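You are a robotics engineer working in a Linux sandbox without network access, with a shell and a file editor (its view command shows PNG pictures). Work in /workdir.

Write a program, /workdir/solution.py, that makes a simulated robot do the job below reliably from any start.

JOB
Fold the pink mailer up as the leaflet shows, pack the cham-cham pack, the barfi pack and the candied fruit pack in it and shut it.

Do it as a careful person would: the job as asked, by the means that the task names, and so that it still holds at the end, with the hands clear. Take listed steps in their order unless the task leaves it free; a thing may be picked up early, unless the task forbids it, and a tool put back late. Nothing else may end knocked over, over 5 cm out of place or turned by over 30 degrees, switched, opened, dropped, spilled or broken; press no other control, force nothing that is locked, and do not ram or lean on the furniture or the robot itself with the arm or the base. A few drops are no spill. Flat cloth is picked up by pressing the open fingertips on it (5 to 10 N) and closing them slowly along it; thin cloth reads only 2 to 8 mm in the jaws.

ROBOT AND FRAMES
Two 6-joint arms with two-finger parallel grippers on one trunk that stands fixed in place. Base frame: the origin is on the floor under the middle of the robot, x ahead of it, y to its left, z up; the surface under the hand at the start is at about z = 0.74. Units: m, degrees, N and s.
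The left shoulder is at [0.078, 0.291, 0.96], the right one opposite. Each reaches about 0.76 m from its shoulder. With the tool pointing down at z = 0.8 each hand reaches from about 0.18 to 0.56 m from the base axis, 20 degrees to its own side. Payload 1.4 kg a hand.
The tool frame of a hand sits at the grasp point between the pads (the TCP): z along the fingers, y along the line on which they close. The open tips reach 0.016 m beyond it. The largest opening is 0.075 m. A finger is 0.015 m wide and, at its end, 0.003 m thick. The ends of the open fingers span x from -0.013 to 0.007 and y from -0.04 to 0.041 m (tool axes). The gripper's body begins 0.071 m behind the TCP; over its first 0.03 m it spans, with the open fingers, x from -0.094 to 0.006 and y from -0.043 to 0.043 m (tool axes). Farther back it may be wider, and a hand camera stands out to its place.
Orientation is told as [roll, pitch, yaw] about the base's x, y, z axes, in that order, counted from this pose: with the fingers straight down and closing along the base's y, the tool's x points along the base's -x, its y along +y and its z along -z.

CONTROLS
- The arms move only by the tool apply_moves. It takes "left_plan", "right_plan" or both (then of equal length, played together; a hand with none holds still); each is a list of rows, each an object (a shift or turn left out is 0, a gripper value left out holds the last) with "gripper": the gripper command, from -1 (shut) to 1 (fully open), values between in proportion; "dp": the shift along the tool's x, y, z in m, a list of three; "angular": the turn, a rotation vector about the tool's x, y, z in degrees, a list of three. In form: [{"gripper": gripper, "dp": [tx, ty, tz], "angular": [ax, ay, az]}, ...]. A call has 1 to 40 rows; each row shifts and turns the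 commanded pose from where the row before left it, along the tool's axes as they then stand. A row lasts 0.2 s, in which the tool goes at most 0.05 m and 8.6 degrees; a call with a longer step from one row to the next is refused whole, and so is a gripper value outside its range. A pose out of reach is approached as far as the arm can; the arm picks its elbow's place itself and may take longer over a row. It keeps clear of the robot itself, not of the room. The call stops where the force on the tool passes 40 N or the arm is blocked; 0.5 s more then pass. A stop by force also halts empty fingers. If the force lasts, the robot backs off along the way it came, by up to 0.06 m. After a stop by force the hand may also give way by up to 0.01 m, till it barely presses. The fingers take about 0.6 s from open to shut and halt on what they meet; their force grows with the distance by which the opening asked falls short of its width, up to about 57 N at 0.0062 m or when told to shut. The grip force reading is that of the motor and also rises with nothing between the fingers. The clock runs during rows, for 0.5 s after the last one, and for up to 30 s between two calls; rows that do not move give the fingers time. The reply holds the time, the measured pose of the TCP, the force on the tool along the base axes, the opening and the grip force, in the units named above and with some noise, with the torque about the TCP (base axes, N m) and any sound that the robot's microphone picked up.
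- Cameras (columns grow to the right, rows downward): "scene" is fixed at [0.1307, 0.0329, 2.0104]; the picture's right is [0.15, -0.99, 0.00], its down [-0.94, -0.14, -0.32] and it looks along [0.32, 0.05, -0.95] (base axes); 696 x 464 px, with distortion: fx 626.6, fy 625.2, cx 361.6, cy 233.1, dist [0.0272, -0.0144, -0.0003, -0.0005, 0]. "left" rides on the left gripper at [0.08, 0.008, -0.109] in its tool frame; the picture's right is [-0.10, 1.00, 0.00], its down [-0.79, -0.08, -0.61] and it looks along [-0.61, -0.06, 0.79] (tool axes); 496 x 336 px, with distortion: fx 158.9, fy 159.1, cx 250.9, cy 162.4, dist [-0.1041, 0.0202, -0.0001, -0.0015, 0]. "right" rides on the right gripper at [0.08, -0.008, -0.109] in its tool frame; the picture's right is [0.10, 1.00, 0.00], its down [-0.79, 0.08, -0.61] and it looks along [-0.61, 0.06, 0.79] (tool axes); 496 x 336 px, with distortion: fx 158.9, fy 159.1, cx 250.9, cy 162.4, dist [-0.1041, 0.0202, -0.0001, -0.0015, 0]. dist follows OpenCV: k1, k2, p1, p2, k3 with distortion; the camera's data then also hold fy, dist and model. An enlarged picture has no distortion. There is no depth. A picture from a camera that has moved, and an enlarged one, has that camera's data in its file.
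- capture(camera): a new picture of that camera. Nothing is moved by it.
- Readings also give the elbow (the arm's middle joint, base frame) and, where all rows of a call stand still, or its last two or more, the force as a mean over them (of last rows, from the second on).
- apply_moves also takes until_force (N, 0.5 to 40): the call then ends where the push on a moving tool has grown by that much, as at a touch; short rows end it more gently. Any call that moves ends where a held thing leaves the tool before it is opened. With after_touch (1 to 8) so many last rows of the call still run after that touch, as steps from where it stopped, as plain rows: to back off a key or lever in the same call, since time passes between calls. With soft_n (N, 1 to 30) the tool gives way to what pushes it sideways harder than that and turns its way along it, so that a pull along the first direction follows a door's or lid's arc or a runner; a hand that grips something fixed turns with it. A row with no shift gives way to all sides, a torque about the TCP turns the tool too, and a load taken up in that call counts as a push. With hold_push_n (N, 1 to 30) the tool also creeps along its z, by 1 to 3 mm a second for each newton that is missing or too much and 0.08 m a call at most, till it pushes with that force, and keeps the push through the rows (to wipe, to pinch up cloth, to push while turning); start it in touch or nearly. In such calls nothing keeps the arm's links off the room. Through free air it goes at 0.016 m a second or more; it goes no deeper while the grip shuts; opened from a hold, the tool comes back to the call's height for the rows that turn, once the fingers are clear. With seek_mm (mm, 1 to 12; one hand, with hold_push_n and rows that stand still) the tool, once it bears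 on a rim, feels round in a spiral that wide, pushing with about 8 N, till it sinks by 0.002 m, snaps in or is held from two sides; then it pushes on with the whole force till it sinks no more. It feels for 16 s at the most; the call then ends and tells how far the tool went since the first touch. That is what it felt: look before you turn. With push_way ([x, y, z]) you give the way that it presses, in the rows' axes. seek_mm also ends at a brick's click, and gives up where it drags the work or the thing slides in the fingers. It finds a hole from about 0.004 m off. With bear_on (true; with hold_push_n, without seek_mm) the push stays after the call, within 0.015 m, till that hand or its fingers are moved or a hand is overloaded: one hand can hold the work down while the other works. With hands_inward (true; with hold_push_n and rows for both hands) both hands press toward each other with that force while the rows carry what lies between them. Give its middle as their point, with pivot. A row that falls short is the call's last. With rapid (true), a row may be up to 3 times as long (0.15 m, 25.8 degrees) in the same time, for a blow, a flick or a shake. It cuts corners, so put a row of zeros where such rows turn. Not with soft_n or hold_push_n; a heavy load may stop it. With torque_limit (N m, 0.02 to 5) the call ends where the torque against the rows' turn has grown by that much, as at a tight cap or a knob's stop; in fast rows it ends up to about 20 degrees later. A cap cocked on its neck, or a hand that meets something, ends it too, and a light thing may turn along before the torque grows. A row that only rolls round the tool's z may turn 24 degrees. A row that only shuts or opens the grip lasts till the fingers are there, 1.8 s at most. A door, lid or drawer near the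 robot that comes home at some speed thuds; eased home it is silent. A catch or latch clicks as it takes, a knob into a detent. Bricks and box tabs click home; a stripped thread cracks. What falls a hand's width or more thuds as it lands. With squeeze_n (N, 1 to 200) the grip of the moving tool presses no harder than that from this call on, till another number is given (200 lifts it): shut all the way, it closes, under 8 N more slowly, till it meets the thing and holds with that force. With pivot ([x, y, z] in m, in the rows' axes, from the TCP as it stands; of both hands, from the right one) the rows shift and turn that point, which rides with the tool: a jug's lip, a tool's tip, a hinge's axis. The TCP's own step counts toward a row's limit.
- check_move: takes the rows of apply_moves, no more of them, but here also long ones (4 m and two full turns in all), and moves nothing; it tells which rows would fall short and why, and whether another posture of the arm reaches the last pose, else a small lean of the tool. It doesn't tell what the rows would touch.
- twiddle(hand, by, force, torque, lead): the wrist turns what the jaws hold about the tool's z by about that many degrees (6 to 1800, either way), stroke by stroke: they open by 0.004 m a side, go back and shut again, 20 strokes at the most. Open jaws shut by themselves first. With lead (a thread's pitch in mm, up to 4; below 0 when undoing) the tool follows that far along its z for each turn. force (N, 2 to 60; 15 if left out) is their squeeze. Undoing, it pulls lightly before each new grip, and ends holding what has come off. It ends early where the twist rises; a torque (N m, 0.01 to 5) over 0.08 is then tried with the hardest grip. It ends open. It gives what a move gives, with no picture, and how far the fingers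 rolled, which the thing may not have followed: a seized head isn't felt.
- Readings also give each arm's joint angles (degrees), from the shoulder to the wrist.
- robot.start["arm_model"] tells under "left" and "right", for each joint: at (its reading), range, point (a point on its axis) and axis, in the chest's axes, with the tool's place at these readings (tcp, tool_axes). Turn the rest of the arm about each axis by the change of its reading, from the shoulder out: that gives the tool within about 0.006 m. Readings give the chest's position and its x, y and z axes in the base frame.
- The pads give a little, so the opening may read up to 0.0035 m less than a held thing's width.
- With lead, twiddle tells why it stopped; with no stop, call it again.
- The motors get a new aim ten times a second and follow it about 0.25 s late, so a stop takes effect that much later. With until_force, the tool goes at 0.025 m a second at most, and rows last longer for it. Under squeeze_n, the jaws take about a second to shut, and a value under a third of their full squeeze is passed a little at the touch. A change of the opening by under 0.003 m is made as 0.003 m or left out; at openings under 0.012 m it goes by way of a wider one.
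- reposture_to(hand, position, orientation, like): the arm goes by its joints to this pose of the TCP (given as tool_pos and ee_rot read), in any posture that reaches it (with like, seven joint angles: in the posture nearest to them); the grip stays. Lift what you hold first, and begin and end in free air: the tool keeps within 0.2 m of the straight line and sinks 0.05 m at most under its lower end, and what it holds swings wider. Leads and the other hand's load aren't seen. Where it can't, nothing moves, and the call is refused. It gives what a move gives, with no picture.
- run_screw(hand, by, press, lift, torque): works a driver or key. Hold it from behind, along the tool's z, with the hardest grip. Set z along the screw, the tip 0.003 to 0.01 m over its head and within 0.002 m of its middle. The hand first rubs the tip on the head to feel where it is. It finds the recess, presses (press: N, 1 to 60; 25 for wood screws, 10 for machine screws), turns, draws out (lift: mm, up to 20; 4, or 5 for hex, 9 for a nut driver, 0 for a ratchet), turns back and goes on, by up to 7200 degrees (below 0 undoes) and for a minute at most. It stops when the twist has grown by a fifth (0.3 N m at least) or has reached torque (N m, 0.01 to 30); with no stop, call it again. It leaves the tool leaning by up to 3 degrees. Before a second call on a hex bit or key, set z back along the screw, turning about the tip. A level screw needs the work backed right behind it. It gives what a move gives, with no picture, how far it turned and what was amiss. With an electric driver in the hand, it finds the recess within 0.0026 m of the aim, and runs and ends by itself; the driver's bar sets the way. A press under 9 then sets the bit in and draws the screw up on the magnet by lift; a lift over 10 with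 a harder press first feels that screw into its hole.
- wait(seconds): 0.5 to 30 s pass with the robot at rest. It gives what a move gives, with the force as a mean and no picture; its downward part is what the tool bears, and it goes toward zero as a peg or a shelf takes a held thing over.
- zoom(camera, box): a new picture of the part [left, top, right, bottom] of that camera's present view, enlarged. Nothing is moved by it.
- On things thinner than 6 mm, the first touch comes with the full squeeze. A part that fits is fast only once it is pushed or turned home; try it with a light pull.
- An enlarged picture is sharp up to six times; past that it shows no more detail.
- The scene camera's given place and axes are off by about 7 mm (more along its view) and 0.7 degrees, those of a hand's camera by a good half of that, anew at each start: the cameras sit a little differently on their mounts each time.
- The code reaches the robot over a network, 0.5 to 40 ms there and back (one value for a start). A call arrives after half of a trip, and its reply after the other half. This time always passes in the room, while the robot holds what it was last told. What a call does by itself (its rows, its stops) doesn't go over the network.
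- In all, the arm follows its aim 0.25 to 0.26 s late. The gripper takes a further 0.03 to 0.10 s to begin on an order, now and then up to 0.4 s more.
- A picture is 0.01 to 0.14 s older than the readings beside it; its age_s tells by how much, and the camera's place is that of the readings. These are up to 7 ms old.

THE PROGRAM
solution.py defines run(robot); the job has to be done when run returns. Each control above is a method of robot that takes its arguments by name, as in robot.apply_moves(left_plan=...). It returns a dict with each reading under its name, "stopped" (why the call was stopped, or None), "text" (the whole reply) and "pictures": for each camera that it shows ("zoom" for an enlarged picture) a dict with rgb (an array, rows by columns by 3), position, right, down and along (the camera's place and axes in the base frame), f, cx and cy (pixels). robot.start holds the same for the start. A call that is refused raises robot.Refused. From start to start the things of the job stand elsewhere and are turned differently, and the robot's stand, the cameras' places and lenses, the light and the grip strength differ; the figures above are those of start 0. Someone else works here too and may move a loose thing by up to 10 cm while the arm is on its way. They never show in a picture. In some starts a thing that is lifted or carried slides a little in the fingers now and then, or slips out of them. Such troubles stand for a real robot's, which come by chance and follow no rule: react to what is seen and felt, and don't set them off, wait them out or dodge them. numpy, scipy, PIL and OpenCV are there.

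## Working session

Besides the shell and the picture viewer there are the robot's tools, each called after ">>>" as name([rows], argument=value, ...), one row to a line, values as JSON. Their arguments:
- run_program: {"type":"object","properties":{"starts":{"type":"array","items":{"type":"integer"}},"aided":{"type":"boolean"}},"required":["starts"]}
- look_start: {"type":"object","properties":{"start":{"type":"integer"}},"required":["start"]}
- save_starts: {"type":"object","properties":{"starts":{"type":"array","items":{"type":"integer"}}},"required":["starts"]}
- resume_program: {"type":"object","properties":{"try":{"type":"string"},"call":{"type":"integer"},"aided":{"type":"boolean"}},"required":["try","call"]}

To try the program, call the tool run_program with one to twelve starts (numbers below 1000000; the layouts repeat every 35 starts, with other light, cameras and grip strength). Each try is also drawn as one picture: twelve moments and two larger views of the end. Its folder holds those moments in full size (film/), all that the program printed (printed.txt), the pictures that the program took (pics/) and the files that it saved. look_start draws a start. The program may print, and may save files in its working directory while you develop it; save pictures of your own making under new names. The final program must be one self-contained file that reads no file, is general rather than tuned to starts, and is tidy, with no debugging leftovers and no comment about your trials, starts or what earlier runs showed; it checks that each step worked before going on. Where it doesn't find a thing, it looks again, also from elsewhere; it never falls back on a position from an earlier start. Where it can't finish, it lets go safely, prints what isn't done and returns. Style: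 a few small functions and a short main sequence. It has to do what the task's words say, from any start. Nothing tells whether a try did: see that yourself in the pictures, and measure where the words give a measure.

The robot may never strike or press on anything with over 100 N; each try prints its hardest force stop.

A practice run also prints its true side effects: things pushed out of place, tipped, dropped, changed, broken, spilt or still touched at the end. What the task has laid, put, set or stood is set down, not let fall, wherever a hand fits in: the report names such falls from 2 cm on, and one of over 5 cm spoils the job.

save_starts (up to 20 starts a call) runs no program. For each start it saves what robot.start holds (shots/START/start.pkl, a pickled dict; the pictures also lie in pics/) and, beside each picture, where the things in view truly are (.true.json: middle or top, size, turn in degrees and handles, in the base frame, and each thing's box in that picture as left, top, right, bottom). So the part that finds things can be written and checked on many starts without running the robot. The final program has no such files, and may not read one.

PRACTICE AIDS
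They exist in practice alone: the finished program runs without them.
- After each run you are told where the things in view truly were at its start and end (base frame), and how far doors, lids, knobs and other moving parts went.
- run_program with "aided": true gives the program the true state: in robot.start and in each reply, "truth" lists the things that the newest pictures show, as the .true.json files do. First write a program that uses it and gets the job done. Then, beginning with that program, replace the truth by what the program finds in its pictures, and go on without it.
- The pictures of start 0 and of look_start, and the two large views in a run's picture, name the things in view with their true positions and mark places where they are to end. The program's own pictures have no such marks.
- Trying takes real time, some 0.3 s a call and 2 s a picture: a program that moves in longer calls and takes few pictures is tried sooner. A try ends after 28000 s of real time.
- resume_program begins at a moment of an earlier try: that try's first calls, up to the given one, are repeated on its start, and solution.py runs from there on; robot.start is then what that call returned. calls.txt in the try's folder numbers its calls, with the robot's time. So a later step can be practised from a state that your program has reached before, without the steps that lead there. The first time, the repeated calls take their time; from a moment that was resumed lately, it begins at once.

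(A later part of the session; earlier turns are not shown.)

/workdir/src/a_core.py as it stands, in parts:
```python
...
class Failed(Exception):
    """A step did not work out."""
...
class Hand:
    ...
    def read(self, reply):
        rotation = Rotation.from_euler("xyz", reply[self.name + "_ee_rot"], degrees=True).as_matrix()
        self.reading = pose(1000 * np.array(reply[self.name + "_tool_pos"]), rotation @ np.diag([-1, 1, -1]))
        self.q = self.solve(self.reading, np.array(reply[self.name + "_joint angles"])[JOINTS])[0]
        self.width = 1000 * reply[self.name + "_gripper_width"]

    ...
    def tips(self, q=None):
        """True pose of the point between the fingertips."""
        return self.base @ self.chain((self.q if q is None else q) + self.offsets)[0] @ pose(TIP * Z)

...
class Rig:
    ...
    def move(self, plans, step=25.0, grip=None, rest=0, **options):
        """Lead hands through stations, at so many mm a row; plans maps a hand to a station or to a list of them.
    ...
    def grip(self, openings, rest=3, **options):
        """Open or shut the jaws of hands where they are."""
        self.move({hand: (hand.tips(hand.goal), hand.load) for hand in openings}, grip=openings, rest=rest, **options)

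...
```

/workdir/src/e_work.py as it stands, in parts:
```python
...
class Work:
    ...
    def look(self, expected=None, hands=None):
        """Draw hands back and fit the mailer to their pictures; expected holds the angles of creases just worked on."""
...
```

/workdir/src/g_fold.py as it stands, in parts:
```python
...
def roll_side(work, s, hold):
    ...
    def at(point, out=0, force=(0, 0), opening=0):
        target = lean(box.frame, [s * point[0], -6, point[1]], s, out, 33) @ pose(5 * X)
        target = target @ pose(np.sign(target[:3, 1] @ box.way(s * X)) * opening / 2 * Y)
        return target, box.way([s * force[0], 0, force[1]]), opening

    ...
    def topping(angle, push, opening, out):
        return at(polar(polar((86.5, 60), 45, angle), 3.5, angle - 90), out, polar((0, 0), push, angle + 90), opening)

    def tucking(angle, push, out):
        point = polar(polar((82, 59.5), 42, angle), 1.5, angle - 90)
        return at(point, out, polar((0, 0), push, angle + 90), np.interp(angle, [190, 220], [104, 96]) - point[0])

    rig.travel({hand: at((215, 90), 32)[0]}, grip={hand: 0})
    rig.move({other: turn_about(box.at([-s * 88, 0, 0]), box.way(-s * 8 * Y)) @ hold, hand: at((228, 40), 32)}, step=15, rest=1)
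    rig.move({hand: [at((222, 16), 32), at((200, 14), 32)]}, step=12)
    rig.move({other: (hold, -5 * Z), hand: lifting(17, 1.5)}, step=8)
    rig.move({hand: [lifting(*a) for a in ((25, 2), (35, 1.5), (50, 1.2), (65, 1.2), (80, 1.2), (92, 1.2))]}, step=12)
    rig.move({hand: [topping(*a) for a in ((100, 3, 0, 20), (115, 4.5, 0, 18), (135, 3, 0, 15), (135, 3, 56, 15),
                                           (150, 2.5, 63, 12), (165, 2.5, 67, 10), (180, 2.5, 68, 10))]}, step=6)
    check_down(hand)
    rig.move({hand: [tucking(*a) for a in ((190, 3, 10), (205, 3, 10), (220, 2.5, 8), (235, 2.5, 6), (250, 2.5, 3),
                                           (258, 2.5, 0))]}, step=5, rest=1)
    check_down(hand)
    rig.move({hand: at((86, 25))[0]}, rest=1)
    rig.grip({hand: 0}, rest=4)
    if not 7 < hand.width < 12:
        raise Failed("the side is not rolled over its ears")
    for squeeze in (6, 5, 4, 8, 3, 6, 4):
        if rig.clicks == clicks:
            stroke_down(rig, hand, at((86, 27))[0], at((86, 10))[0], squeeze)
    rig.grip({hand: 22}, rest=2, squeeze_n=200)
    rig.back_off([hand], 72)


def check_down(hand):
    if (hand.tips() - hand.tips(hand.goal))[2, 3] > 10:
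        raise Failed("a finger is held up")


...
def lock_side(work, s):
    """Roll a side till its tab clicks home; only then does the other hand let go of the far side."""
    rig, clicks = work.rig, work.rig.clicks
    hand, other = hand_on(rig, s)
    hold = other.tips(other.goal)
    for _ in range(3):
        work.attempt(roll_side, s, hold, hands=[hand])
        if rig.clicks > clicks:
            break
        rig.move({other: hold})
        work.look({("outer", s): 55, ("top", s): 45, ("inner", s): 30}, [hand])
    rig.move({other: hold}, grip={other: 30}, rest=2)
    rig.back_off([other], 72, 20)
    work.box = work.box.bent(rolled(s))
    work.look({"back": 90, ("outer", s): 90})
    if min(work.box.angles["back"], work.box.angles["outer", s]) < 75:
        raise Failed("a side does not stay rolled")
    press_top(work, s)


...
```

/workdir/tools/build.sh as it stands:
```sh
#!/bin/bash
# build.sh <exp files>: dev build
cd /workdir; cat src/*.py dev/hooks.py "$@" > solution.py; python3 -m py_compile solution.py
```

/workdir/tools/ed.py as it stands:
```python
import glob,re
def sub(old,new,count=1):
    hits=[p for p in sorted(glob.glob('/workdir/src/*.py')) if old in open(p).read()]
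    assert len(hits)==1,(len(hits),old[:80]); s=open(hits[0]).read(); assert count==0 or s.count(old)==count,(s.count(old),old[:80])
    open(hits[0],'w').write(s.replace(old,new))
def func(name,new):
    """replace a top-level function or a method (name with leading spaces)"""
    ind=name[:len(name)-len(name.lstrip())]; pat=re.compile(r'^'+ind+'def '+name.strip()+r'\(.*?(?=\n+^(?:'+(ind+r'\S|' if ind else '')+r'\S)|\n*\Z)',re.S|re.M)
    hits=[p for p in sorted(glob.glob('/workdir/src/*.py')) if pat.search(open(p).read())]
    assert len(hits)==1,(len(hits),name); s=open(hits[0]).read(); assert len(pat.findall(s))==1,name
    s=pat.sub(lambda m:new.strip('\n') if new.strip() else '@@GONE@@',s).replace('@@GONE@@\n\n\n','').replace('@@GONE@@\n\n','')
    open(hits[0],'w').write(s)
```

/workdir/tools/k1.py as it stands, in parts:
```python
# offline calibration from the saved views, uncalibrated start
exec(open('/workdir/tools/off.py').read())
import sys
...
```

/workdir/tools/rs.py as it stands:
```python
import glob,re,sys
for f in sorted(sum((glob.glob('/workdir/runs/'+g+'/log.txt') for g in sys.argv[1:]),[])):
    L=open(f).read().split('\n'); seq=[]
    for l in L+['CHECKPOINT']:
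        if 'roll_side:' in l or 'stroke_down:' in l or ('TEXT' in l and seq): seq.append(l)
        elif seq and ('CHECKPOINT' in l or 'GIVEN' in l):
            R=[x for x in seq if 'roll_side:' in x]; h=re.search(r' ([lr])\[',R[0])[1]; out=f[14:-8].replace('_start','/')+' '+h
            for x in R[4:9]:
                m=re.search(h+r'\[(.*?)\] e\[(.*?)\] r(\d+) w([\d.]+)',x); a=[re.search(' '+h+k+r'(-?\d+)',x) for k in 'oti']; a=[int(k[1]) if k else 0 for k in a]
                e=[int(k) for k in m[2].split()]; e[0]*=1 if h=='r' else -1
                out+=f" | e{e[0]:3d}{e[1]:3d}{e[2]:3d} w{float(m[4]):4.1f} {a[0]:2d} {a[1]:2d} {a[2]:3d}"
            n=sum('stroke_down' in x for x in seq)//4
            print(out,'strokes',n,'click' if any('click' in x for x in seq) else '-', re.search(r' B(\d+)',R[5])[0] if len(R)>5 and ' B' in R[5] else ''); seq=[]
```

```bash
cd /workdir; cut -c1-230 runs/075_start52/log.txt | sed -E 's/rfe[0-9]+ rbe[0-9]+ rw1 ro[0-9]+ rt[0-9]+ ri[0-9]+//; s/ cham.*//' | tail -62
```

```text
SITES edge 230.0 front [390 5 y-76] ear [375 0 y-90] tray [405 0 y-90] turn [424.  16.]
CHECKPOINT fold_left_side call 187 t 420.9 cpu1
#188 t426 fold_left_side:1607 r[86 -40 72] e[0 -1 0] r0 w36.0 | [401 -4 y-90] F88 B87  lfe90 lbe90 lo1
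#189 t428 fold_left_side:1608 r[87 9 18] e[0 -1 0] r0 w36.0 | [401 -4 y-90] F88 B87  lfe90 lbe90 lo1
#190 t429 fold_left_side:1609 r[88 10 19] e[0 0 1] r0 w8.6 | [401 -2 y-90] F88 B87  lfe90 lbe90 lo1
TRY roll_side -1 [411 -90 y179]
#191 t432 roll_side:1517 l[-211 -8 88] e[-1 0 0] r1 w0.0 | [401 -2 y-90] F88 B87  lfe90 lbe90 lo1
#192 t433 roll_side:1518 r[89 10 19] e[0 1 1] r0 w8.6 l[-226 -12 37] e[-1 -1 -1] r0 w0.0 | [402 -4 y-91] t8 F88 B87  lfe90 lbe90 lo1
#193 t435 roll_side:1519 l[-201 -11 11] e[-3 0 -1] r1 w0.0 | [402 -5 y-91] t8 F88 B87  lfe90 lbe90
#194 t436 roll_side:1520 r[86 8 18] e[0 -2 0] r0 w8.6 l[-194 -12 21] e[7 -1 4] r2 w0.0 | [402 -5 y-91] t1 F88 B87  lfe90 lbe90 lo13 lt7 li6
#195 t439 roll_side:1521 l[-84 -11 106] e[4 -1 1] r1 w0.0 | [402 -5 y-91] F88 B87  lfe90 lbe90 lo90 lt6 li6
#196 t443 roll_side:1522 l[-71 -14 52] e[3 -3 -3] r1 w67.4 | [402 -5 y-91] F88 B87  lfe90 lbe90 lo82 lt92 li13
FAILED roll_side Failed abort for test
#197 t444 release:951 l[-68 -14 53] e[3 0 1] r1 w74.9 | [402 -5 y-91] F88 B87  lfe90 lbe90 lo87 lt90 li9
#198 t447 release:952 l[-77 -34 144] e[1 1 2] r1 w74.9 | [402 -5 y-91] F88 B87  lfe90 lbe90 lo87 lt48
#199 t448 lock_side:1561 r[86 9 19] e[0 -1 1] r0 w8.6 | [402 -5 y-91] F88 B87  lfe90 lbe90 lo87 lt48
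#200 t450 look:899 l[-212 -39 189] e[1 -1 -1] r0 w0.0 | [402 -5 y-91] F88 B87  lfe90 lbe90 lo87 lt48
LOOK #201 agreed 0.95 [402 -1 y-90] moved [-4.5  0.8  1. ] err [-4.   0.4  0.9] lo49/87 lt15/48 li34/0 cpu0.4 
TRY roll_side -1 [411 -90 y179]
#202 t453 roll_side:1517 l[-219 -14 88] e[-1 -1 0] r0 w0.0 | [402 -5 y-91] F88 B87  lfe90 lbe90 lo87 lt48
#203 t454 roll_side:1518 r[88 11 20] e[-1 1 2] r0 w8.6 l[-229 -15 38] e[0 -1 0] r0 w0.0 | [402 -4 y-91] t7 F88 B87  lfe90 lbe90 lo48 lt48
#204 t456 roll_side:1519 l[-201 -15 12] e[0 -2 0] r0 w0.0 | [402 -4 y-91] t7 F88 B87  lfe90 lbe90 lo48 lt48
#205 t457 roll_side:1520 r[86 8 17] e[0 -2 -1] r0 w8.6 l[-195 -15 23] e[10 -2 6] r3 w0.0 | [402 -4 y-91] F89 B87  lfe90 lbe90 lo48 lt48
#206 t460 roll_side:1521 l[-85 -9 107] e[7 2 3] r2 w0.0 | [402 -4 y-91] F89 B87  lfe90 lbe90 lo65 lt56 li2
#207 t465 roll_side:1522 l[-81 -14 51] e[-3 -3 -4] r1 w66.7 | [402 -4 y-90] F89 B87  lfe90 lbe90 lo18 lt122 li8
#208 t468 roll_side:1525 l[-96 -12 19] e[-9 -1 3] r3 w24.5 | [402 -4 y-91] F89 B87  lfe94 lbe97 lo-2 lt158 li8
#209 t468 roll_side:1528 l[-94 -12 21] e[-5 -1 -1] r2 w24.5 | [402 -4 y-91] t1 F89 B87  lfe94 lbe97 lo-2 lt158 li8
#210 t474 roll_side:1529 l[-84 -11 25] e[0 -1 3] r3 w2.4 | [402 1 y-90] t1 F88 B87  lfe94 lbe97 lo-6 lt152 li18
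FAILED roll_side Failed the side is not rolled over its ears
#211 t475 release:951 l[-81 -12 27] e[3 -1 1] r1 w22.3 | [402 1 y-90] F88 B87  lfe94 lbe97 lt152 li12
#212 t477 release:952 l[-83 -32 122] e[1 2 3] r0 w22.3 | [402 1 y-90] F88 B87 rfe89 rbe89 ro90 rt94 ri87 lfe92 lbe97 lt152 li6
#213 t478 lock_side:1561 r[86 10 19] e[-4 0 1] r1 w8.6 | [401 0 y-90] F88 B87 rfe89 rbe89 ro90 rt94 ri87 lfe92 lbe97 lt152 li6
#214 t480 look:899 l[-214 -32 189] e[0 2 -1] r0 w0.0 | [401 0 y-90] F88 B87 rfe89 rbe89 ro90 rt94 ri87 lfe92 lbe97 lt152 li6
LOOK #215 agreed 0.96 [402 4 y-89] moved [-4.8  0.   0.2] err [-3.7  1.4  0.7] lo16/0 lt68/152 li30/6 cpu0.4 
TRY roll_side -1 [411 -90 y179]
#216 t483 roll_side:1517 l[-219 -14 88] e[-1 -1 0] r0 w0.0 | [402 0 y-90] F88 B87 rfe89 rbe89 ro90 rt94 ri87 lfe92 lbe97 lt92 li6
#217 t485 roll_side:1518 r[90 10 19] e[-3 2 3] r0 w8.6 l[-231 -14 37] e[1 -1 -1] r0 w0.0 | [402 -1 y-90] t8 F88 B87 rfe89 rbe89 ro90 rt94 ri87 lfe92 lbe97 lo14 lt92 li6
#218 t486 roll_side:1519 l[-204 -13 10] e[1 -1 -2] r0 w0.0 | [402 -2 y-90] t8 F88 B87 rfe89 rbe89 ro90 rt94 ri87 lfe92 lbe97 lo14 lt92 li6
#219 t487 roll_side:1520 r[86 8 17] e[-2 -2 -1] r1 w8.6 l[-198 -15 24] e[10 -1 7] r3 w0.0 | [402 -3 y-91] F88 B87 rfe89 rbe89 ro90 rt94 ri87 lfe92 lbe97 lo14 lt92 li6
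#220 t491 roll_side:1521 l[-87 -12 108] e[8 0 4] r2 w0.0 | [402 -3 y-91] F88 B87 rfe89 rbe89 ro90 rt94 ri87 lfe92 lbe97 lo14 lt92 li6
#221 t495 roll_side:1522 l[-85 -22 46] e[-4 -11 -8] r3 w66.7 | [402 -3 y-91] F88 B87 rfe89 rbe89 ro90 rt94 ri87 lfe92 lbe97 lo7 lt87 li6
#222 t498 roll_side:1525 l[-104 -15 12] e[-13 -3 -4] r3 w24.7 | [402 -3 y-91] F88 B87 rfe89 rbe89 ro90 rt94 ri87 lfe77 lbe97 lo7 lt83 li6
#223 t499 roll_side:1528 l[-96 -11 21] e[-3 1 -1] r1 w24.7 | [402 -3 y-91] F88 B87 rfe89 rbe89 ro90 rt94 ri87 lfe77 lbe97 lo7 lt83 li6
#224 t501 roll_side:1529 l[-87 -9 23] e[2 2 0] r1 w2.2 | [401 0 y-91] F88 B87 rfe89 rbe89 ro90 rt94 ri87 lfe89 lbe97 lo7 lt83 li6
FAILED roll_side Failed the side is not rolled over its ears
#225 t502 release:951 l[-86 -9 23] e[1 0 0] r0 w22.1 | [401 0 y-91] F88 B87 rfe89 rbe89 ro90 rt94 ri87 lfe89 lbe97 lo7 lt83 li6
#226 t504 release:952 l[-85 -30 117] e[2 1 1] r1 w22.1 | [401 0 y-91] F88 B87 rfe89 rbe89 ro90 rt94 ri87 lfe89 lbe97 lo7 lt83 li6
#227 t505 lock_side:1561 r[87 10 18] e[-2 0 0] r1 w8.6 | [401 -1 y-90] F88 B87 rfe89 rbe89 ro90 rt94 ri87 lfe89 lbe97 lo7 lt83 li6
#228 t507 look:899 l[-218 -32 188] e[1 2 -2] r0 w0.0 | [401 0 y-90] F88 B87 rfe89 rbe89 ro90 rt94 ri87 lfe89 lbe97 lo7 lt83 li6
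LOOK #229 agreed 0.95 [402 3 y-90] moved [ 0.8 -0.2 -0.5] err [-3.   1.2  0.2] lo12/7 lt52/83 li32/6 cpu0.3 
#230 t509 lock_side:1563 r[88 10 18] e[-3 0 0] r1 w29.5 | [401 0 y-90] F88 B87 rfe89 rbe89 ro90 rt92 ri87 lfe89 lbe97 lo7 lt83 li6
#231 t511 lock_side:1564 r[87 -38 92] e[-3 0 1] r1 w29.5 | [401 0 y-90] F88 B87 rfe89 rbe89 ro90 rt92 ri87 lfe89 lbe97 lo7 lt83 li6
#232 t514 look:899 l[-216 -34 188] e[2 0 -2] r0 w0.0 r[213 -33 189] e[1 1 -1] r0 w0.0 | [401 0 y-90] F88 B87 rfe89 rbe89 ro90 rt92 ri87 lfe89 lbe97 lo7 lt83 li6
LOOK #234 agreed 0.97 [402 -1 y-90] moved [ 4.5 -0.5 -0.5] err [ 1.5  0.7 -0.3] B88/87 lo4/7 cpu0.4 
GIVEN UP 234 a side does not stay rolled | run:1913 > fold_left_side:1610 > lock_side:1568
#235 t515 release:951 l[-215 -33 189] e[1 1 0] r0 w19.9 | [401 0 y-90] F88 B87 rfe89 rbe89 ro90 rt92 ri87 lfe89 lbe97 lo7 lt83 li6
#236 t517 release:952 l[-214 -42 230] e[3 0 2] r0 w19.9 | [401 0 y-90] F88 B87 rfe89 rbe89 ro90 rt92 ri87 lfe89 lbe97 lo7 lt83 li6
#237 t518 release:951 r[214 -32 189] e[1 0 0] r0 w19.9 | [401 0 y-90] F88 B87 rfe89 rbe89 ro90 rt92 ri87 lfe89 lbe97 lo7 lt83 li6
#238 t520 release:952 r[213 -39 230] e[0 2 2] r0 w19.9 | [401 0 y-90] F88 B87 rfe89 rbe89 ro90 rt92 ri87 lfe89 lbe97 lo7 lt83 li6
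real 164.79 cpu 3.21
```

```bash
cd /workdir; cat > /tmp/e.py <<'E'
import sys; sys.path.insert(0,'/workdir/tools')
from ed import *
import re
s=open('/workdir/src/g_fold.py').read()
a=s.index('    rig.move({hand: [topping(*a)'); b=s.index('    rig.move({hand: [tucking(*a)')
s=s[:a]+'''    rig.move({hand: [topping(*a) for a in ((100, 3, 0, 20), (115, 4.5, 0, 18), (135, 3, 0, 15), (135, 3, 54, 15))]}, step=6)
    for opening in (64, 70, 75):
        rig.move({hand: [topping(*a) for a in ((150, 2.5, opening - 4, 12), (165, 2.5, opening, 10), (180, 2.5, opening, 10))]}, step=6)
        if (hand.tips() - hand.tips(hand.goal))[2, 3] < 6:
            break
    else:
        raise Failed("the jaws do not come down astride the side")
'''+s[b:]
s=s.replace('    check_down(hand)\n','').replace('[104, 96]','[101, 96]')
open('/workdir/src/g_fold.py','w').write(s)
func('check_down','')
sub('''    rig.move({hand: at((86, 25))[0]}, rest=1)
    rig.grip({hand: 0}, rest=4)
    if not 7 < hand.width < 12:''','''    rig.move({hand: at((86, 25))[0]}, rest=1)
    rig.grip({hand: 0}, rest=4)
    if not 7 < hand.width < 12:''')
sub('''work.look({("outer", s): 55, ("top", s): 45, ("inner", s): 30}, [hand])''','''work.look({("outer", s): 20, ("top", s): 10}, [hand])''')
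E
python3 /tmp/e.py; sed -n '/^def roll_side/,/^def stroke_down/p' src/g_fold.py | tail -32; sed -i 's/for x in R\[4:9\]/for x in R[4:5]+R[6:10]/' tools/rs.py; tools/build.sh
```

```text
        return at(polar(polar((86.5, 60), 45, angle), 3.5, angle - 90), out, polar((0, 0), push, angle + 90), opening)

    def tucking(angle, push, out):
        point = polar(polar((82, 59.5), 42, angle), 1.5, angle - 90)
        return at(point, out, polar((0, 0), push, angle + 90), np.interp(angle, [190, 220], [101, 96]) - point[0])

    rig.travel({hand: at((215, 90), 32)[0]}, grip={hand: 0})
    rig.move({other: turn_about(box.at([-s * 88, 0, 0]), box.way(-s * 8 * Y)) @ hold, hand: at((228, 40), 32)}, step=15, rest=1)
    rig.move({hand: [at((222, 16), 32), at((200, 14), 32)]}, step=12)
    rig.move({other: (hold, -5 * Z), hand: lifting(17, 1.5)}, step=8)
    rig.move({hand: [lifting(*a) for a in ((25, 2), (35, 1.5), (50, 1.2), (65, 1.2), (80, 1.2), (92, 1.2))]}, step=12)
    rig.move({hand: [topping(*a) for a in ((100, 3, 0, 20), (115, 4.5, 0, 18), (135, 3, 0, 15), (135, 3, 54, 15))]}, step=6)
    for opening in (64, 70, 75):
        rig.move({hand: [topping(*a) for a in ((150, 2.5, opening - 4, 12), (165, 2.5, opening, 10), (180, 2.5, opening, 10))]}, step=6)
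        if (hand.tips() - hand.tips(hand.goal))[2, 3] < 6:
            break
    else:
        raise Failed("the jaws do not come down astride the side")
    rig.move({hand: [tucking(*a) for a in ((190, 3, 10), (205, 3, 10), (220, 2.5, 8), (235, 2.5, 6), (250, 2.5, 3),
                                           (258, 2.5, 0))]}, step=5, rest=1)
    rig.move({hand: at((86, 25))[0]}, rest=1)
    rig.grip({hand: 0}, rest=4)
    if not 7 < hand.width < 12:
        raise Failed("the side is not rolled over its ears")
    for squeeze in (6, 5, 4, 8, 3, 6, 4):
        if rig.clicks == clicks:
            stroke_down(rig, hand, at((86, 27))[0], at((86, 10))[0], squeeze)
    rig.grip({hand: 22}, rest=2, squeeze_n=200)
    rig.back_off([hand], 72)


def stroke_down(rig, hand, high, low, squeeze):
```

>>> run_program(starts=[55,39,52,53,22,23,24,25,26,30,33,20], aided=true)

```text
start 55: the program ran to its end; ended at 449 s after 204 calls; force stops 0; side effects: none; picture: runs/076_start55/film.png
truly, at the start (base frame, m): pink mailer middle [0.378, -0.052, 0.741], turned -81.0 degrees; cham-cham pack middle [0.566, -0.274, 0.752], turned -46.0 degrees; pink mailer inside top [0.382, -0.051, 0.743], turned -81.0 degrees; barfi pack middle [0.313, 0.268, 0.75], turned -152.0 degrees; candied fruit pack middle [0.433, -0.327, 0.75], turned -6.0 degrees; pink mailer right inner wall middle [0.406, -0.231, 0.741], turned to -0.0 degrees (shut 90.0, open 0.0); pink mailer right wall top middle [0.402, -0.2, 0.741], turned to -0.0 degrees (shut 90.0, open 0.0); pink mailer right front ear middle [0.317, -0.17, 0.741], turned to -0.0 degrees (shut 90.0, open 0.0); brass pillar sleeve middle [0.374, -0.427, 0.789], turned -90.0 degrees; pink mailer right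 outer wall middle [0.396, -0.168, 0.741], turned to -0.0 degrees (shut 90.0, open 0.0); steel leg sleeve middle [0.322, -0.427, 0.773], turned -90.0 degrees; pink mailer left front ear middle [0.283, 0.042, 0.741], turned to -0.0 degrees (shut 90.0, open 0.0); pink mailer right back ear middle [0.473, -0.145, 0.741], turned to 0.0 degrees (shut 90.0, open 0.0); brass pillar sleeve middle [0.374, -0.482, 0.789], turned -90.0 degrees; pink mailer left wall top middle [0.355, 0.096, 0.741], turned to -0.0 degrees (shut 90.0, open 0.0); pink mailer left inner wall middle [0.35, 0.127, 0.741], turned to -0.0 degrees (shut 90.0, open 0.0)
truly, at the end (base frame, m): pink mailer middle [0.406, -0.007, 0.741], turned -89.0 degrees; cham-cham pack middle [0.566, -0.274, 0.752], turned -46.0 degrees; pink mailer inside top [0.41, -0.007, 0.743], turned -89.0 degrees; barfi pack middle [0.313, 0.268, 0.75], turned -152.0 degrees; candied fruit pack middle [0.433, -0.327, 0.75], turned -6.0 degrees; pink mailer right wall top middle [0.407, -0.092, 0.799], turned to 92.2 degrees (shut 90.0, open 0.0); pink mailer right front ear middle [0.377, -0.093, 0.769], turned to 89.4 degrees (shut 90.0, open 0.0); pink mailer right lid wing middle [0.46, -0.105, 0.85], turned to 0.3 degrees (shut 90.0, open 0.0); pink mailer left wall top middle [0.405, 0.078, 0.8], turned to 81.4 degrees (shut 90.0, open 0.0); pink mailer right inner wall middle [0.407, -0.089, 0.771], turned to 87.1 degrees (shut 90.0, open 0.0); pink mailer right outer wall middle [0.407, -0.096, 0.771], turned to 89.5 degrees (shut 90.0, open 0.0); pink mailer left front ear middle [0.375, 0.078, 0.769], turned to 89.4 degrees (shut 90.0, open 0.0); pink mailer front wall middle [0.354, -0.008, 0.77], turned to 89.0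 degrees (shut 90.0, open 0.0); pink mailer left lid wing middle [0.458, 0.092, 0.85], turned to 0.8 degrees (shut 90.0, open 0.0); pink mailer lid middle [0.459, -0.007, 0.849], turned to -0.0 degrees (shut 90.0, open 0.0); pink mailer left inner wall middle [0.405, 0.074, 0.772], turned to 97.9 degrees (shut 90.0, open 0.0)
truly, parts that move: pink mailer right inner wall turns from 90 (shut) to 0 (open) degrees: -0 at the start, -0 to 110.7 on the way, 87.1 at the end; pink mailer right wall top turns from 90 (shut) to 0 (open) degrees: -0 at the start, -0 to 93.6 on the way, 92.2 at the end; pink mailer right front ear turns from 90 (shut) to 0 (open) degrees: -0 at the start, -18.4 to 153.2 on the way, 89.4 at the end; pink mailer right outer wall turns from 90 (shut) to 0 (open) degrees: -0 at the start, -0 to 90.5 on the way, 89.5 at the end; pink mailer left front ear turns from 90 (shut) to 0 (open) degrees: -0 at the start, -18.4 to 155.4 on the way, 89.4 at the end; pink mailer right back ear turns from 90 (shut) to 0 (open) degrees: 0 at the start, 0 to 163.9 on the way, 89.5 at the end; pink mailer left wall top turns from 90 (shut) to 0 (open) degrees: -0 at the start, -0 to 96.9 on the way, 81.4 at the end; pink mailer left inner wall turns from 90 (shut) to 0 (open) degrees: -0 at the start, -0 to 110.9 on the way, 97.9 at the end
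given up: right hand out of reach, approached as far as the arm can: row 1 (row 1: the arm would meet the other arm; short by 0.04 m and 1.0 deg

start 39: the program ran to its end; ended at 615 s after 294 calls; force stops 0; side effects: none; picture: runs/076_start39/film.png
truly, at the start (base frame, m): pink mailer middle [0.413, -0.038, 0.741], turned -68.0 degrees; cham-cham pack middle [0.364, -0.327, 0.752], turned 31.0 degrees; pink mailer inside top [0.416, -0.036, 0.743], turned -68.0 degrees; barfi pack middle [0.533, 0.194, 0.75], turned 72.0 degrees; candied fruit pack middle [0.507, -0.348, 0.75], turned 49.0 degrees; press spindle middle [0.398, -0.592, 0.786], turned 90.0 degrees; steel leg sleeve middle [0.372, -0.537, 0.773], turned -90.0 degrees; brass pillar sleeve middle [0.424, -0.537, 0.789], turned -90.0 degrees; steel leg sleeve middle [0.372, -0.482, 0.773], turned -90.0 degrees; brass pillar sleeve middle [0.424, -0.482, 0.789], turned -90.0 degrees; peg board middle [0.398, -0.507, 0.754], turned -90.0 degrees; steel leg sleeve middle [0.372, -0.427, 0.773], turned -90.0 degrees; brass pillar sleeve middle [0.424, -0.427, 0.789], turned -90.0 degrees; almond pot middle [0.533, 0.595, 0.758], turned -81.0 degrees; pistachio pot middle [0.613, 0.595, 0.758], turned -90.0 degrees; green cradle middle [0.589, -0.527, 0.746], turned -90.0 degrees
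truly, at the end (base frame, m): pink mailer middle [0.393, -0.013, 0.741], turned -90.0 degrees; cham-cham pack middle [0.404, -0.018, 0.755], turned 91.0 degrees; pink mailer inside top [0.397, -0.013, 0.743], turned -90.0 degrees; barfi pack middle [0.533, 0.194, 0.75], turned 72.0 degrees; candied fruit pack middle [0.507, -0.348, 0.75], turned 49.0 degrees; pink mailer tuck flap middle [0.447, -0.013, 0.925], turned to -0.0 degrees (shut 90.0, open 0.0); pink mailer right lid wing middle [0.445, -0.112, 0.85], turned to 0.6 degrees (shut 90.0, open 0.0); pink mailer left lid wing middle [0.446, 0.085, 0.85], turned to 0.7 degrees (shut 90.0, open 0.0); pink mailer right wall top middle [0.392, -0.098, 0.799], turned to 91.8 degrees (shut 90.0, open 0.0); pink mailer left wall top middle [0.393, 0.072, 0.799], turned to 94.8 degrees (shut 90.0, open 0.0); pink mailer lid middle [0.446, -0.013, 0.849], turned to -0.4 degrees (shut 90.0, open 0.0); pink mailer right outer wall middle [0.392, -0.102, 0.771], turned to 89.5 degrees (shut 90.0, open 0.0); pink mailer right inner wall middle [0.392, -0.095, 0.771], turned to 87.5 degrees (shut 90.0, open 0.0); pink mailer left outer wall middle [0.393, 0.075, 0.771], turned to 89.5 degrees (shut 90.0, open 0.0); pink mailer left inner wall middle [0.393, 0.068, 0.771], turned to 84.5 degrees (shut 90.0, open 0.0); brass pillar sleeve middle [0.424, -0.427, 0.789], turned -90.0 degrees
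truly, parts that move: pink mailer right front ear turns from 90 (shut) to 0 (open) degrees: -0 at the start, -13.4 to 154.3 on the way, 89.4 at the end; pink mailer left inner wall turns from 90 (shut) to 0 (open) degrees: -0 at the start, -0 to 110.8 on the way, 84.5 at the end; pink mailer left wall top turns from 90 (shut) to 0 (open) degrees: -0 at the start, -0 to 97.8 on the way, 94.8 at the end; pink mailer right wall top turns from 90 (shut) to 0 (open) degrees: -0 at the start, -0 to 93.4 on the way, 91.8 at the end; pink mailer right outer wall turns from 90 (shut) to 0 (open) degrees: -0 at the start, -0.1 to 90.5 on the way, 89.5 at the end; pink mailer right inner wall turns from 90 (shut) to 0 (open) degrees: -0 at the start, -0 to 111.3 on the way, 87.5 at the end; pink mailer front wall turns from 90 (shut) to 0 (open) degrees: 0 at the start, 0 to 141.2 on the way, 89.1 at the end; pink mailer left outer wall turns from 90 (shut) to 0 (open) degrees: -0 at the start, -0 to 90.4 on the way, 89.5 at the end
given up: the barfi pack could not be put in

start 52: the program ran to its end; ended at 695 s after 306 calls; force stops 0; side effects: none; picture: runs/076_start52/film.png
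truly, at the start (base frame, m): pink mailer middle [0.362, -0.003, 0.741], turned -67.0 degrees; cham-cham pack middle [0.399, -0.304, 0.752], turned -172.0 degrees; pink mailer inside top [0.366, -0.001, 0.743], turned -67.0 degrees; barfi pack middle [0.296, 0.319, 0.75], turned 78.0 degrees; candied fruit pack middle [0.529, -0.223, 0.75], turned 13.0 degrees; pink mailer left outer wall middle [0.316, 0.105, 0.741], turned to -0.0 degrees (shut 90.0, open 0.0); pink mailer left wall top middle [0.304, 0.135, 0.741], turned to -0.0 degrees (shut 90.0, open 0.0); pink mailer left inner wall middle [0.291, 0.164, 0.741], turned to -0.0 degrees (shut 90.0, open 0.0); pink mailer left front ear middle [0.247, 0.065, 0.741], turned to -0.0 degrees (shut 90.0, open 0.0); pink mailer left back ear middle [0.393, 0.127, 0.741], turned to 0.0 degrees (shut 90.0, open 0.0); pink mailer front wall middle [0.288, -0.034, 0.741], turned to 0.0 degrees (shut 90.0, open 0.0); pink mailer back wall middle [0.436, 0.028, 0.741], turned to -0.0 degrees (shut 90.0, open 0.0); pink mailer right front ear middle [0.331, -0.133, 0.741], turned to -0.0 degrees (shut 90.0, open 0.0); pink mailer left lid wing middle [0.471, 0.149, 0.741], turned to 0.0 degrees (shut 90.0, open 0.0); pink mailer right outer wall middle [0.408, -0.111, 0.741], turned to -0.0 degrees (shut 90.0, open 0.0); pink mailer right wall top middle [0.42, -0.141, 0.741], turned to -0.0 degrees (shut 90.0, open 0.0)
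truly, at the end (base frame, m): pink mailer right wall top middle [0.471, -0.093, 0.799], turned to 92.0 degrees (shut 90.0, open 0.0); pink mailer left wall top middle [0.471, 0.077, 0.799], turned to 93.0 degrees (shut 90.0, open 0.0); pink mailer left outer wall middle [0.471, 0.08, 0.771], turned to 89.5 degrees (shut 90.0, open 0.0); pink mailer right outer wall middle [0.471, -0.097, 0.771], turned to 89.5 degrees (shut 90.0, open 0.0); brass pillar sleeve middle [0.374, -0.377, 0.789], turned -90.0 degrees; pink mailer right lid wing middle [0.472, -0.084, 0.776], turned to 93.9 degrees (shut 90.0, open 0.0); pink mailer right inner wall middle [0.471, -0.089, 0.771], turned to 87.3 degrees (shut 90.0, open 0.0); pink mailer left inner wall middle [0.471, 0.073, 0.771], turned to 86.3 degrees (shut 90.0, open 0.0); steel leg sleeve middle [0.322, -0.377, 0.773], turned -90.0 degrees; pink mailer lid middle [0.471, -0.008, 0.797], turned to 91.4 degrees (shut 90.0, open 0.0); brass pillar sleeve middle [0.374, -0.432, 0.789], turned -90.0 degrees; pink mailer front wall middle [0.419, -0.008, 0.77], turned to 89.1 degrees (shut 90.0, open 0.0); steel leg sleeve middle [0.322, -0.432, 0.773], turned -90.0 degrees; brass pillar sleeve middle [0.374, -0.487, 0.789], turned -90.0 degrees; peg board middle [0.348, -0.457, 0.754], turned -90.0 degrees; steel leg sleeve middle [0.322, -0.487, 0.773], turned -90.0 degrees
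truly, parts that move: pink mailer left outer wall turns from 90 (shut) to 0 (open) degrees: -0 at the start, -0 to 90.4 on the way, 89.5 at the end; pink mailer left wall top turns from 90 (shut) to 0 (open) degrees: -0 at the start, -0 to 97.9 on the way, 93 at the end; pink mailer left inner wall turns from 90 (shut) to 0 (open) degrees: -0 at the start, -0 to 111.3 on the way, 86.3 at the end; pink mailer left front ear turns from 90 (shut) to 0 (open) degrees: -0 at the start, -14.2 to 154.7 on the way, 89.4 at the end; pink mailer left back ear turns from 90 (shut) to 0 (open) degrees: 0 at the start, 0 to 166.2 on the way, 89.5 at the end; pink mailer front wall turns from 90 (shut) to 0 (open) degrees: 0 at the start, 0 to 141.6 on the way, 89.1 at the end; pink mailer back wall turns from 90 (shut) to 0 (open) degrees: -0 at the start, -0 to 91.3 on the way, 91.3 at the end; pink mailer right front ear turns from 90 (shut) to 0 (open) degrees: -0 at the start, -14.2 to 156.6 on the way, 89.4 at the end

start 53: the program ran to its end; ended at 802 s after 358 calls; force stops 0; side effects: none; picture: runs/076_start53/film.png
truly, at the start (base frame, m): pink mailer middle [0.44, -0.031, 0.741], turned -71.0 degrees; cham-cham pack middle [0.493, -0.274, 0.752], turned -10.0 degrees; pink mailer inside top [0.444, -0.029, 0.743], turned -71.0 degrees; barfi pack middle [0.422, 0.214, 0.75], turned 179.0 degrees; candied fruit pack middle [0.451, -0.352, 0.75], turned 160.0 degrees; pink mailer left front ear middle [0.331, 0.045, 0.741], turned to -0.0 degrees (shut 90.0, open 0.0); steel leg sleeve middle [0.372, -0.477, 0.773], turned -90.0 degrees; steel leg sleeve middle [0.372, -0.532, 0.773], turned -90.0 degrees; steel leg sleeve middle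 [0.372, -0.587, 0.773], turned -90.0 degrees; brass pillar sleeve middle [0.424, -0.477, 0.789], turned -90.0 degrees; brass pillar sleeve middle [0.424, -0.532, 0.789], turned -90.0 degrees; pink mailer left wall top middle [0.392, 0.111, 0.741], turned to -0.0 degrees (shut 90.0, open 0.0); pink mailer left inner wall middle [0.382, 0.141, 0.741], turned to -0.0 degrees (shut 90.0, open 0.0); pink mailer left outer wall middle [0.402, 0.081, 0.741], turned to -0.0 degrees (shut 90.0, open 0.0); brass pillar sleeve middle [0.424, -0.587, 0.789], turned -90.0 degrees; pink mailer front wall middle [0.364, -0.057, 0.741], turned to 0.0 degrees (shut 90.0, open 0.0)
truly, at the end (base frame, m): pink mailer middle [0.475, 0.003, 0.741], turned -87.0 degrees; cham-cham pack middle [0.487, 0.0, 0.755], turned 94.0 degrees; pink mailer inside top [0.479, 0.003, 0.743], turned -87.0 degrees; barfi pack middle [0.48, 0.034, 0.777], turned 92.0 degrees; candied fruit pack middle [0.484, -0.042, 0.777], turned 5.0 degrees; pink mailer left lid wing middle [0.469, 0.079, 0.812], turned to 91.1 degrees (shut 90.0, open 0.0); pink mailer right lid wing middle [0.476, -0.073, 0.812], turned to 92.6 degrees (shut 90.0, open 0.0); pink mailer left wall top middle [0.471, 0.088, 0.799], turned to 93.5 degrees (shut 90.0, open 0.0); pink mailer right wall top middle [0.479, -0.082, 0.799], turned to 91.4 degrees (shut 90.0, open 0.0); pink mailer tuck flap middle [0.421, 0.001, 0.848], turned to 59.8 degrees (shut 90.0, open 0.0); pink mailer left outer wall middle [0.471, 0.091, 0.771], turned to 89.5 degrees (shut 90.0, open 0.0); pink mailer right outer wall middle [0.479, -0.085, 0.771], turned to 89.5 degrees (shut 90.0, open 0.0); pink mailer left inner wall middle [0.471, 0.084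, 0.771], turned to 85.8 degrees (shut 90.0, open 0.0); pink mailer lid middle [0.485, 0.003, 0.829], turned to 52.6 degrees (shut 90.0, open 0.0); pink mailer front wall middle [0.424, 0.001, 0.77], turned to 90.8 degrees (shut 90.0, open 0.0); pink mailer back wall middle [0.526, 0.005, 0.771], turned to 91.1 degrees (shut 90.0, open 0.0)
truly, parts that move: pink mailer left front ear turns from 90 (shut) to 0 (open) degrees: -0 at the start, -14.8 to 154 on the way, 89.4 at the end; pink mailer left wall top turns from 90 (shut) to 0 (open) degrees: -0 at the start, -0 to 94.1 on the way, 93.5 at the end; pink mailer left inner wall turns from 90 (shut) to 0 (open) degrees: -0 at the start, -0 to 111.3 on the way, 85.8 at the end; pink mailer left outer wall turns from 90 (shut) to 0 (open) degrees: -0 at the start, -0 to 90.4 on the way, 89.5 at the end; pink mailer front wall turns from 90 (shut) to 0 (open) degrees: 0 at the start, 0 to 141.9 on the way, 90.8 at the end; pink mailer right front ear turns from 90 (shut) to 0 (open) degrees: -0 at the start, -14.8 to 153.6 on the way, 89.5 at the end; pink mailer right wall top turns from 90 (shut) to 0 (open) degrees: -0 at the start, -0 to 93.3 on the way, 91.4 at the end; pink mailer right inner wall turns from 90 (shut) to 0 (open) degrees: -0 at the start, -0 to 111.1 on the way, 87.9 at the end
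given up: the lid does not stay shut

start 22: the program ran to its end; ended at 606 s after 283 calls; force stops 0; side effects: none; picture: runs/076_start22/film.png
truly, at the start (base frame, m): pink mailer middle [0.406, -0.029, 0.741], turned -66.0 degrees; cham-cham pack middle [0.472, -0.317, 0.752], turned -83.0 degrees; pink mailer inside top [0.409, -0.028, 0.743], turned -66.0 degrees; barfi pack middle [0.42, 0.261, 0.75], turned -99.0 degrees; candied fruit pack middle [0.394, -0.246, 0.75], turned 13.0 degrees; pink mailer left front ear middle [0.29, 0.038, 0.741], turned to -0.0 degrees (shut 90.0, open 0.0); pink mailer left wall top middle [0.346, 0.108, 0.741], turned to -0.0 degrees (shut 90.0, open 0.0); pink mailer left outer wall middle [0.359, 0.078, 0.741], turned to -0.0 degrees (shut 90.0, open 0.0); pink mailer left inner wall middle [0.333, 0.137, 0.741], turned to -0.0 degrees (shut 90.0, open 0.0); pink mailer front wall middle [0.332, -0.061, 0.741], turned to 0.0 degrees (shut 90.0, open 0.0); pink mailer left back ear middle [0.435, 0.101, 0.741], turned to 0.0 degrees (shut 90.0, open 0.0); pink mailer right front ear middle [0.376, -0.159, 0.741], turned to -0.0 degrees (shut 90.0, open 0.0); pink mailer back wall middle [0.48, 0.003, 0.741], turned to -0.0 degrees (shut 90.0, open 0.0); pink mailer right outer wall middle [0.453, -0.137, 0.741], turned to -0.0 degrees (shut 90.0, open 0.0); pink mailer right wall top middle [0.466, -0.167, 0.741], turned to -0.0 degrees (shut 90.0, open 0.0); pink mailer left lid wing middle [0.513, 0.125, 0.741], turned to 0.0 degrees (shut 90.0, open 0.0)
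truly, at the end (base frame, m): pink mailer middle [0.397, -0.013, 0.741], turned -86.0 degrees; cham-cham pack middle [0.47, -0.317, 0.752], turned -81.0 degrees; pink mailer inside top [0.401, -0.012, 0.743], turned -86.0 degrees; barfi pack middle [0.418, 0.281, 0.75], turned -158.0 degrees; candied fruit pack middle [0.385, -0.299, 0.75], turned 13.0 degrees; pink mailer right inner wall middle [0.405, -0.12, 0.804], turned to 69.9 degrees (shut 90.0, open 0.0); pink mailer right wall top middle [0.406, -0.143, 0.786], turned to 31.9 degrees (shut 90.0, open 0.0); pink mailer left front ear middle [0.349, 0.075, 0.775], turned to 74.5 degrees (shut 90.0, open 0.0); pink mailer left inner wall middle [0.384, 0.168, 0.743], turned to -0.1 degrees (shut 90.0, open 0.0); pink mailer left back ear middle [0.453, 0.093, 0.77], turned to 41.8 degrees (shut 90.0, open 0.0); pink mailer left wall top middle [0.386, 0.137, 0.742], turned to 0.1 degrees (shut 90.0, open 0.0); pink mailer right front ear middle [0.362, -0.107, 0.775], turned to 74.1 degrees (shut 90.0, open 0.0); pink mailer left lid wing middle [0.527, 0.095, 0.808], turned to 0.6 degrees (shut 90.0, open 0.0); pink mailer left outer wall middle [0.389, 0.104, 0.742], turned to 0.8 degrees (shut 90.0, open 0.0); pink mailer right outer wall middle [0.405, -0.122, 0.762], turned to 44.5 degrees (shut 90.0, open 0.0); brass pillar sleeve middle [0.424, -0.427, 0.789], turned -90.0 degrees
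truly, parts that move: pink mailer left front ear turns from 90 (shut) to 0 (open) degrees: -0 at the start, -19.6 to 154.1 on the way, 74.5 at the end; pink mailer left wall top turns from 90 (shut) to 0 (open) degrees: -0 at the start, -3.4 to 2.5 on the way, 0.1 at the end; pink mailer left outer wall turns from 90 (shut) to 0 (open) degrees: -0 at the start, -7.4 to 9.2 on the way, 0.8 at the end; pink mailer left inner wall turns from 90 (shut) to 0 (open) degrees: -0 at the start, -2.9 to 1.3 on the way, -0.1 at the end; pink mailer front wall turns from 90 (shut) to 0 (open) degrees: 0 at the start, 0 to 143.4 on the way, 68.5 at the end; pink mailer left back ear turns from 90 (shut) to 0 (open) degrees: 0 at the start, 0 to 162.7 on the way, 41.8 at the end; pink mailer right front ear turns from 90 (shut) to 0 (open) degrees: -0 at the start, -19.6 to 154.3 on the way, 74.1 at the end; pink mailer back wall turns from 90 (shut) to 0 (open) degrees: -0 at the start, -0 to 87 on the way, 38.4 at the end
given up: a side does not stay rolled

start 23: the program ran to its end; ended at 708 s after 320 calls; force stops 0; side effects: none; picture: runs/076_start23/film.png
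truly, at the start (base frame, m): pink mailer middle [0.45, -0.016, 0.741], turned -95.0 degrees; cham-cham pack middle [0.445, -0.319, 0.752], turned 170.0 degrees; pink mailer inside top [0.454, -0.017, 0.743], turned -95.0 degrees; barfi pack middle [0.511, 0.223, 0.75], turned -37.0 degrees; candied fruit pack middle [0.589, -0.284, 0.75], turned 78.0 degrees; steel leg sleeve middle [0.372, -0.482, 0.773], turned -90.0 degrees; steel leg sleeve middle [0.372, -0.537, 0.773], turned -90.0 degrees; steel leg sleeve middle [0.372, -0.427, 0.773], turned -90.0 degrees; brass pillar sleeve middle [0.424, -0.482, 0.789], turned -90.0 degrees; press spindle middle [0.398, -0.592, 0.786], turned 90.0 degrees; brass pillar sleeve middle [0.424, -0.537, 0.789], turned -90.0 degrees; brass pillar sleeve middle [0.424, -0.427, 0.789], turned -90.0 degrees; peg board middle [0.398, -0.507, 0.754], turned -90.0 degrees; pink mailer left front ear middle [0.382, 0.098, 0.741], turned to -0.0 degrees (shut 90.0, open 0.0); pink mailer front wall middle [0.37, -0.009, 0.741], turned to 0.0 degrees (shut 90.0, open 0.0); pink mailer left outer wall middle [0.461, 0.101, 0.741], turned to -0.0 degrees (shut 90.0, open 0.0)
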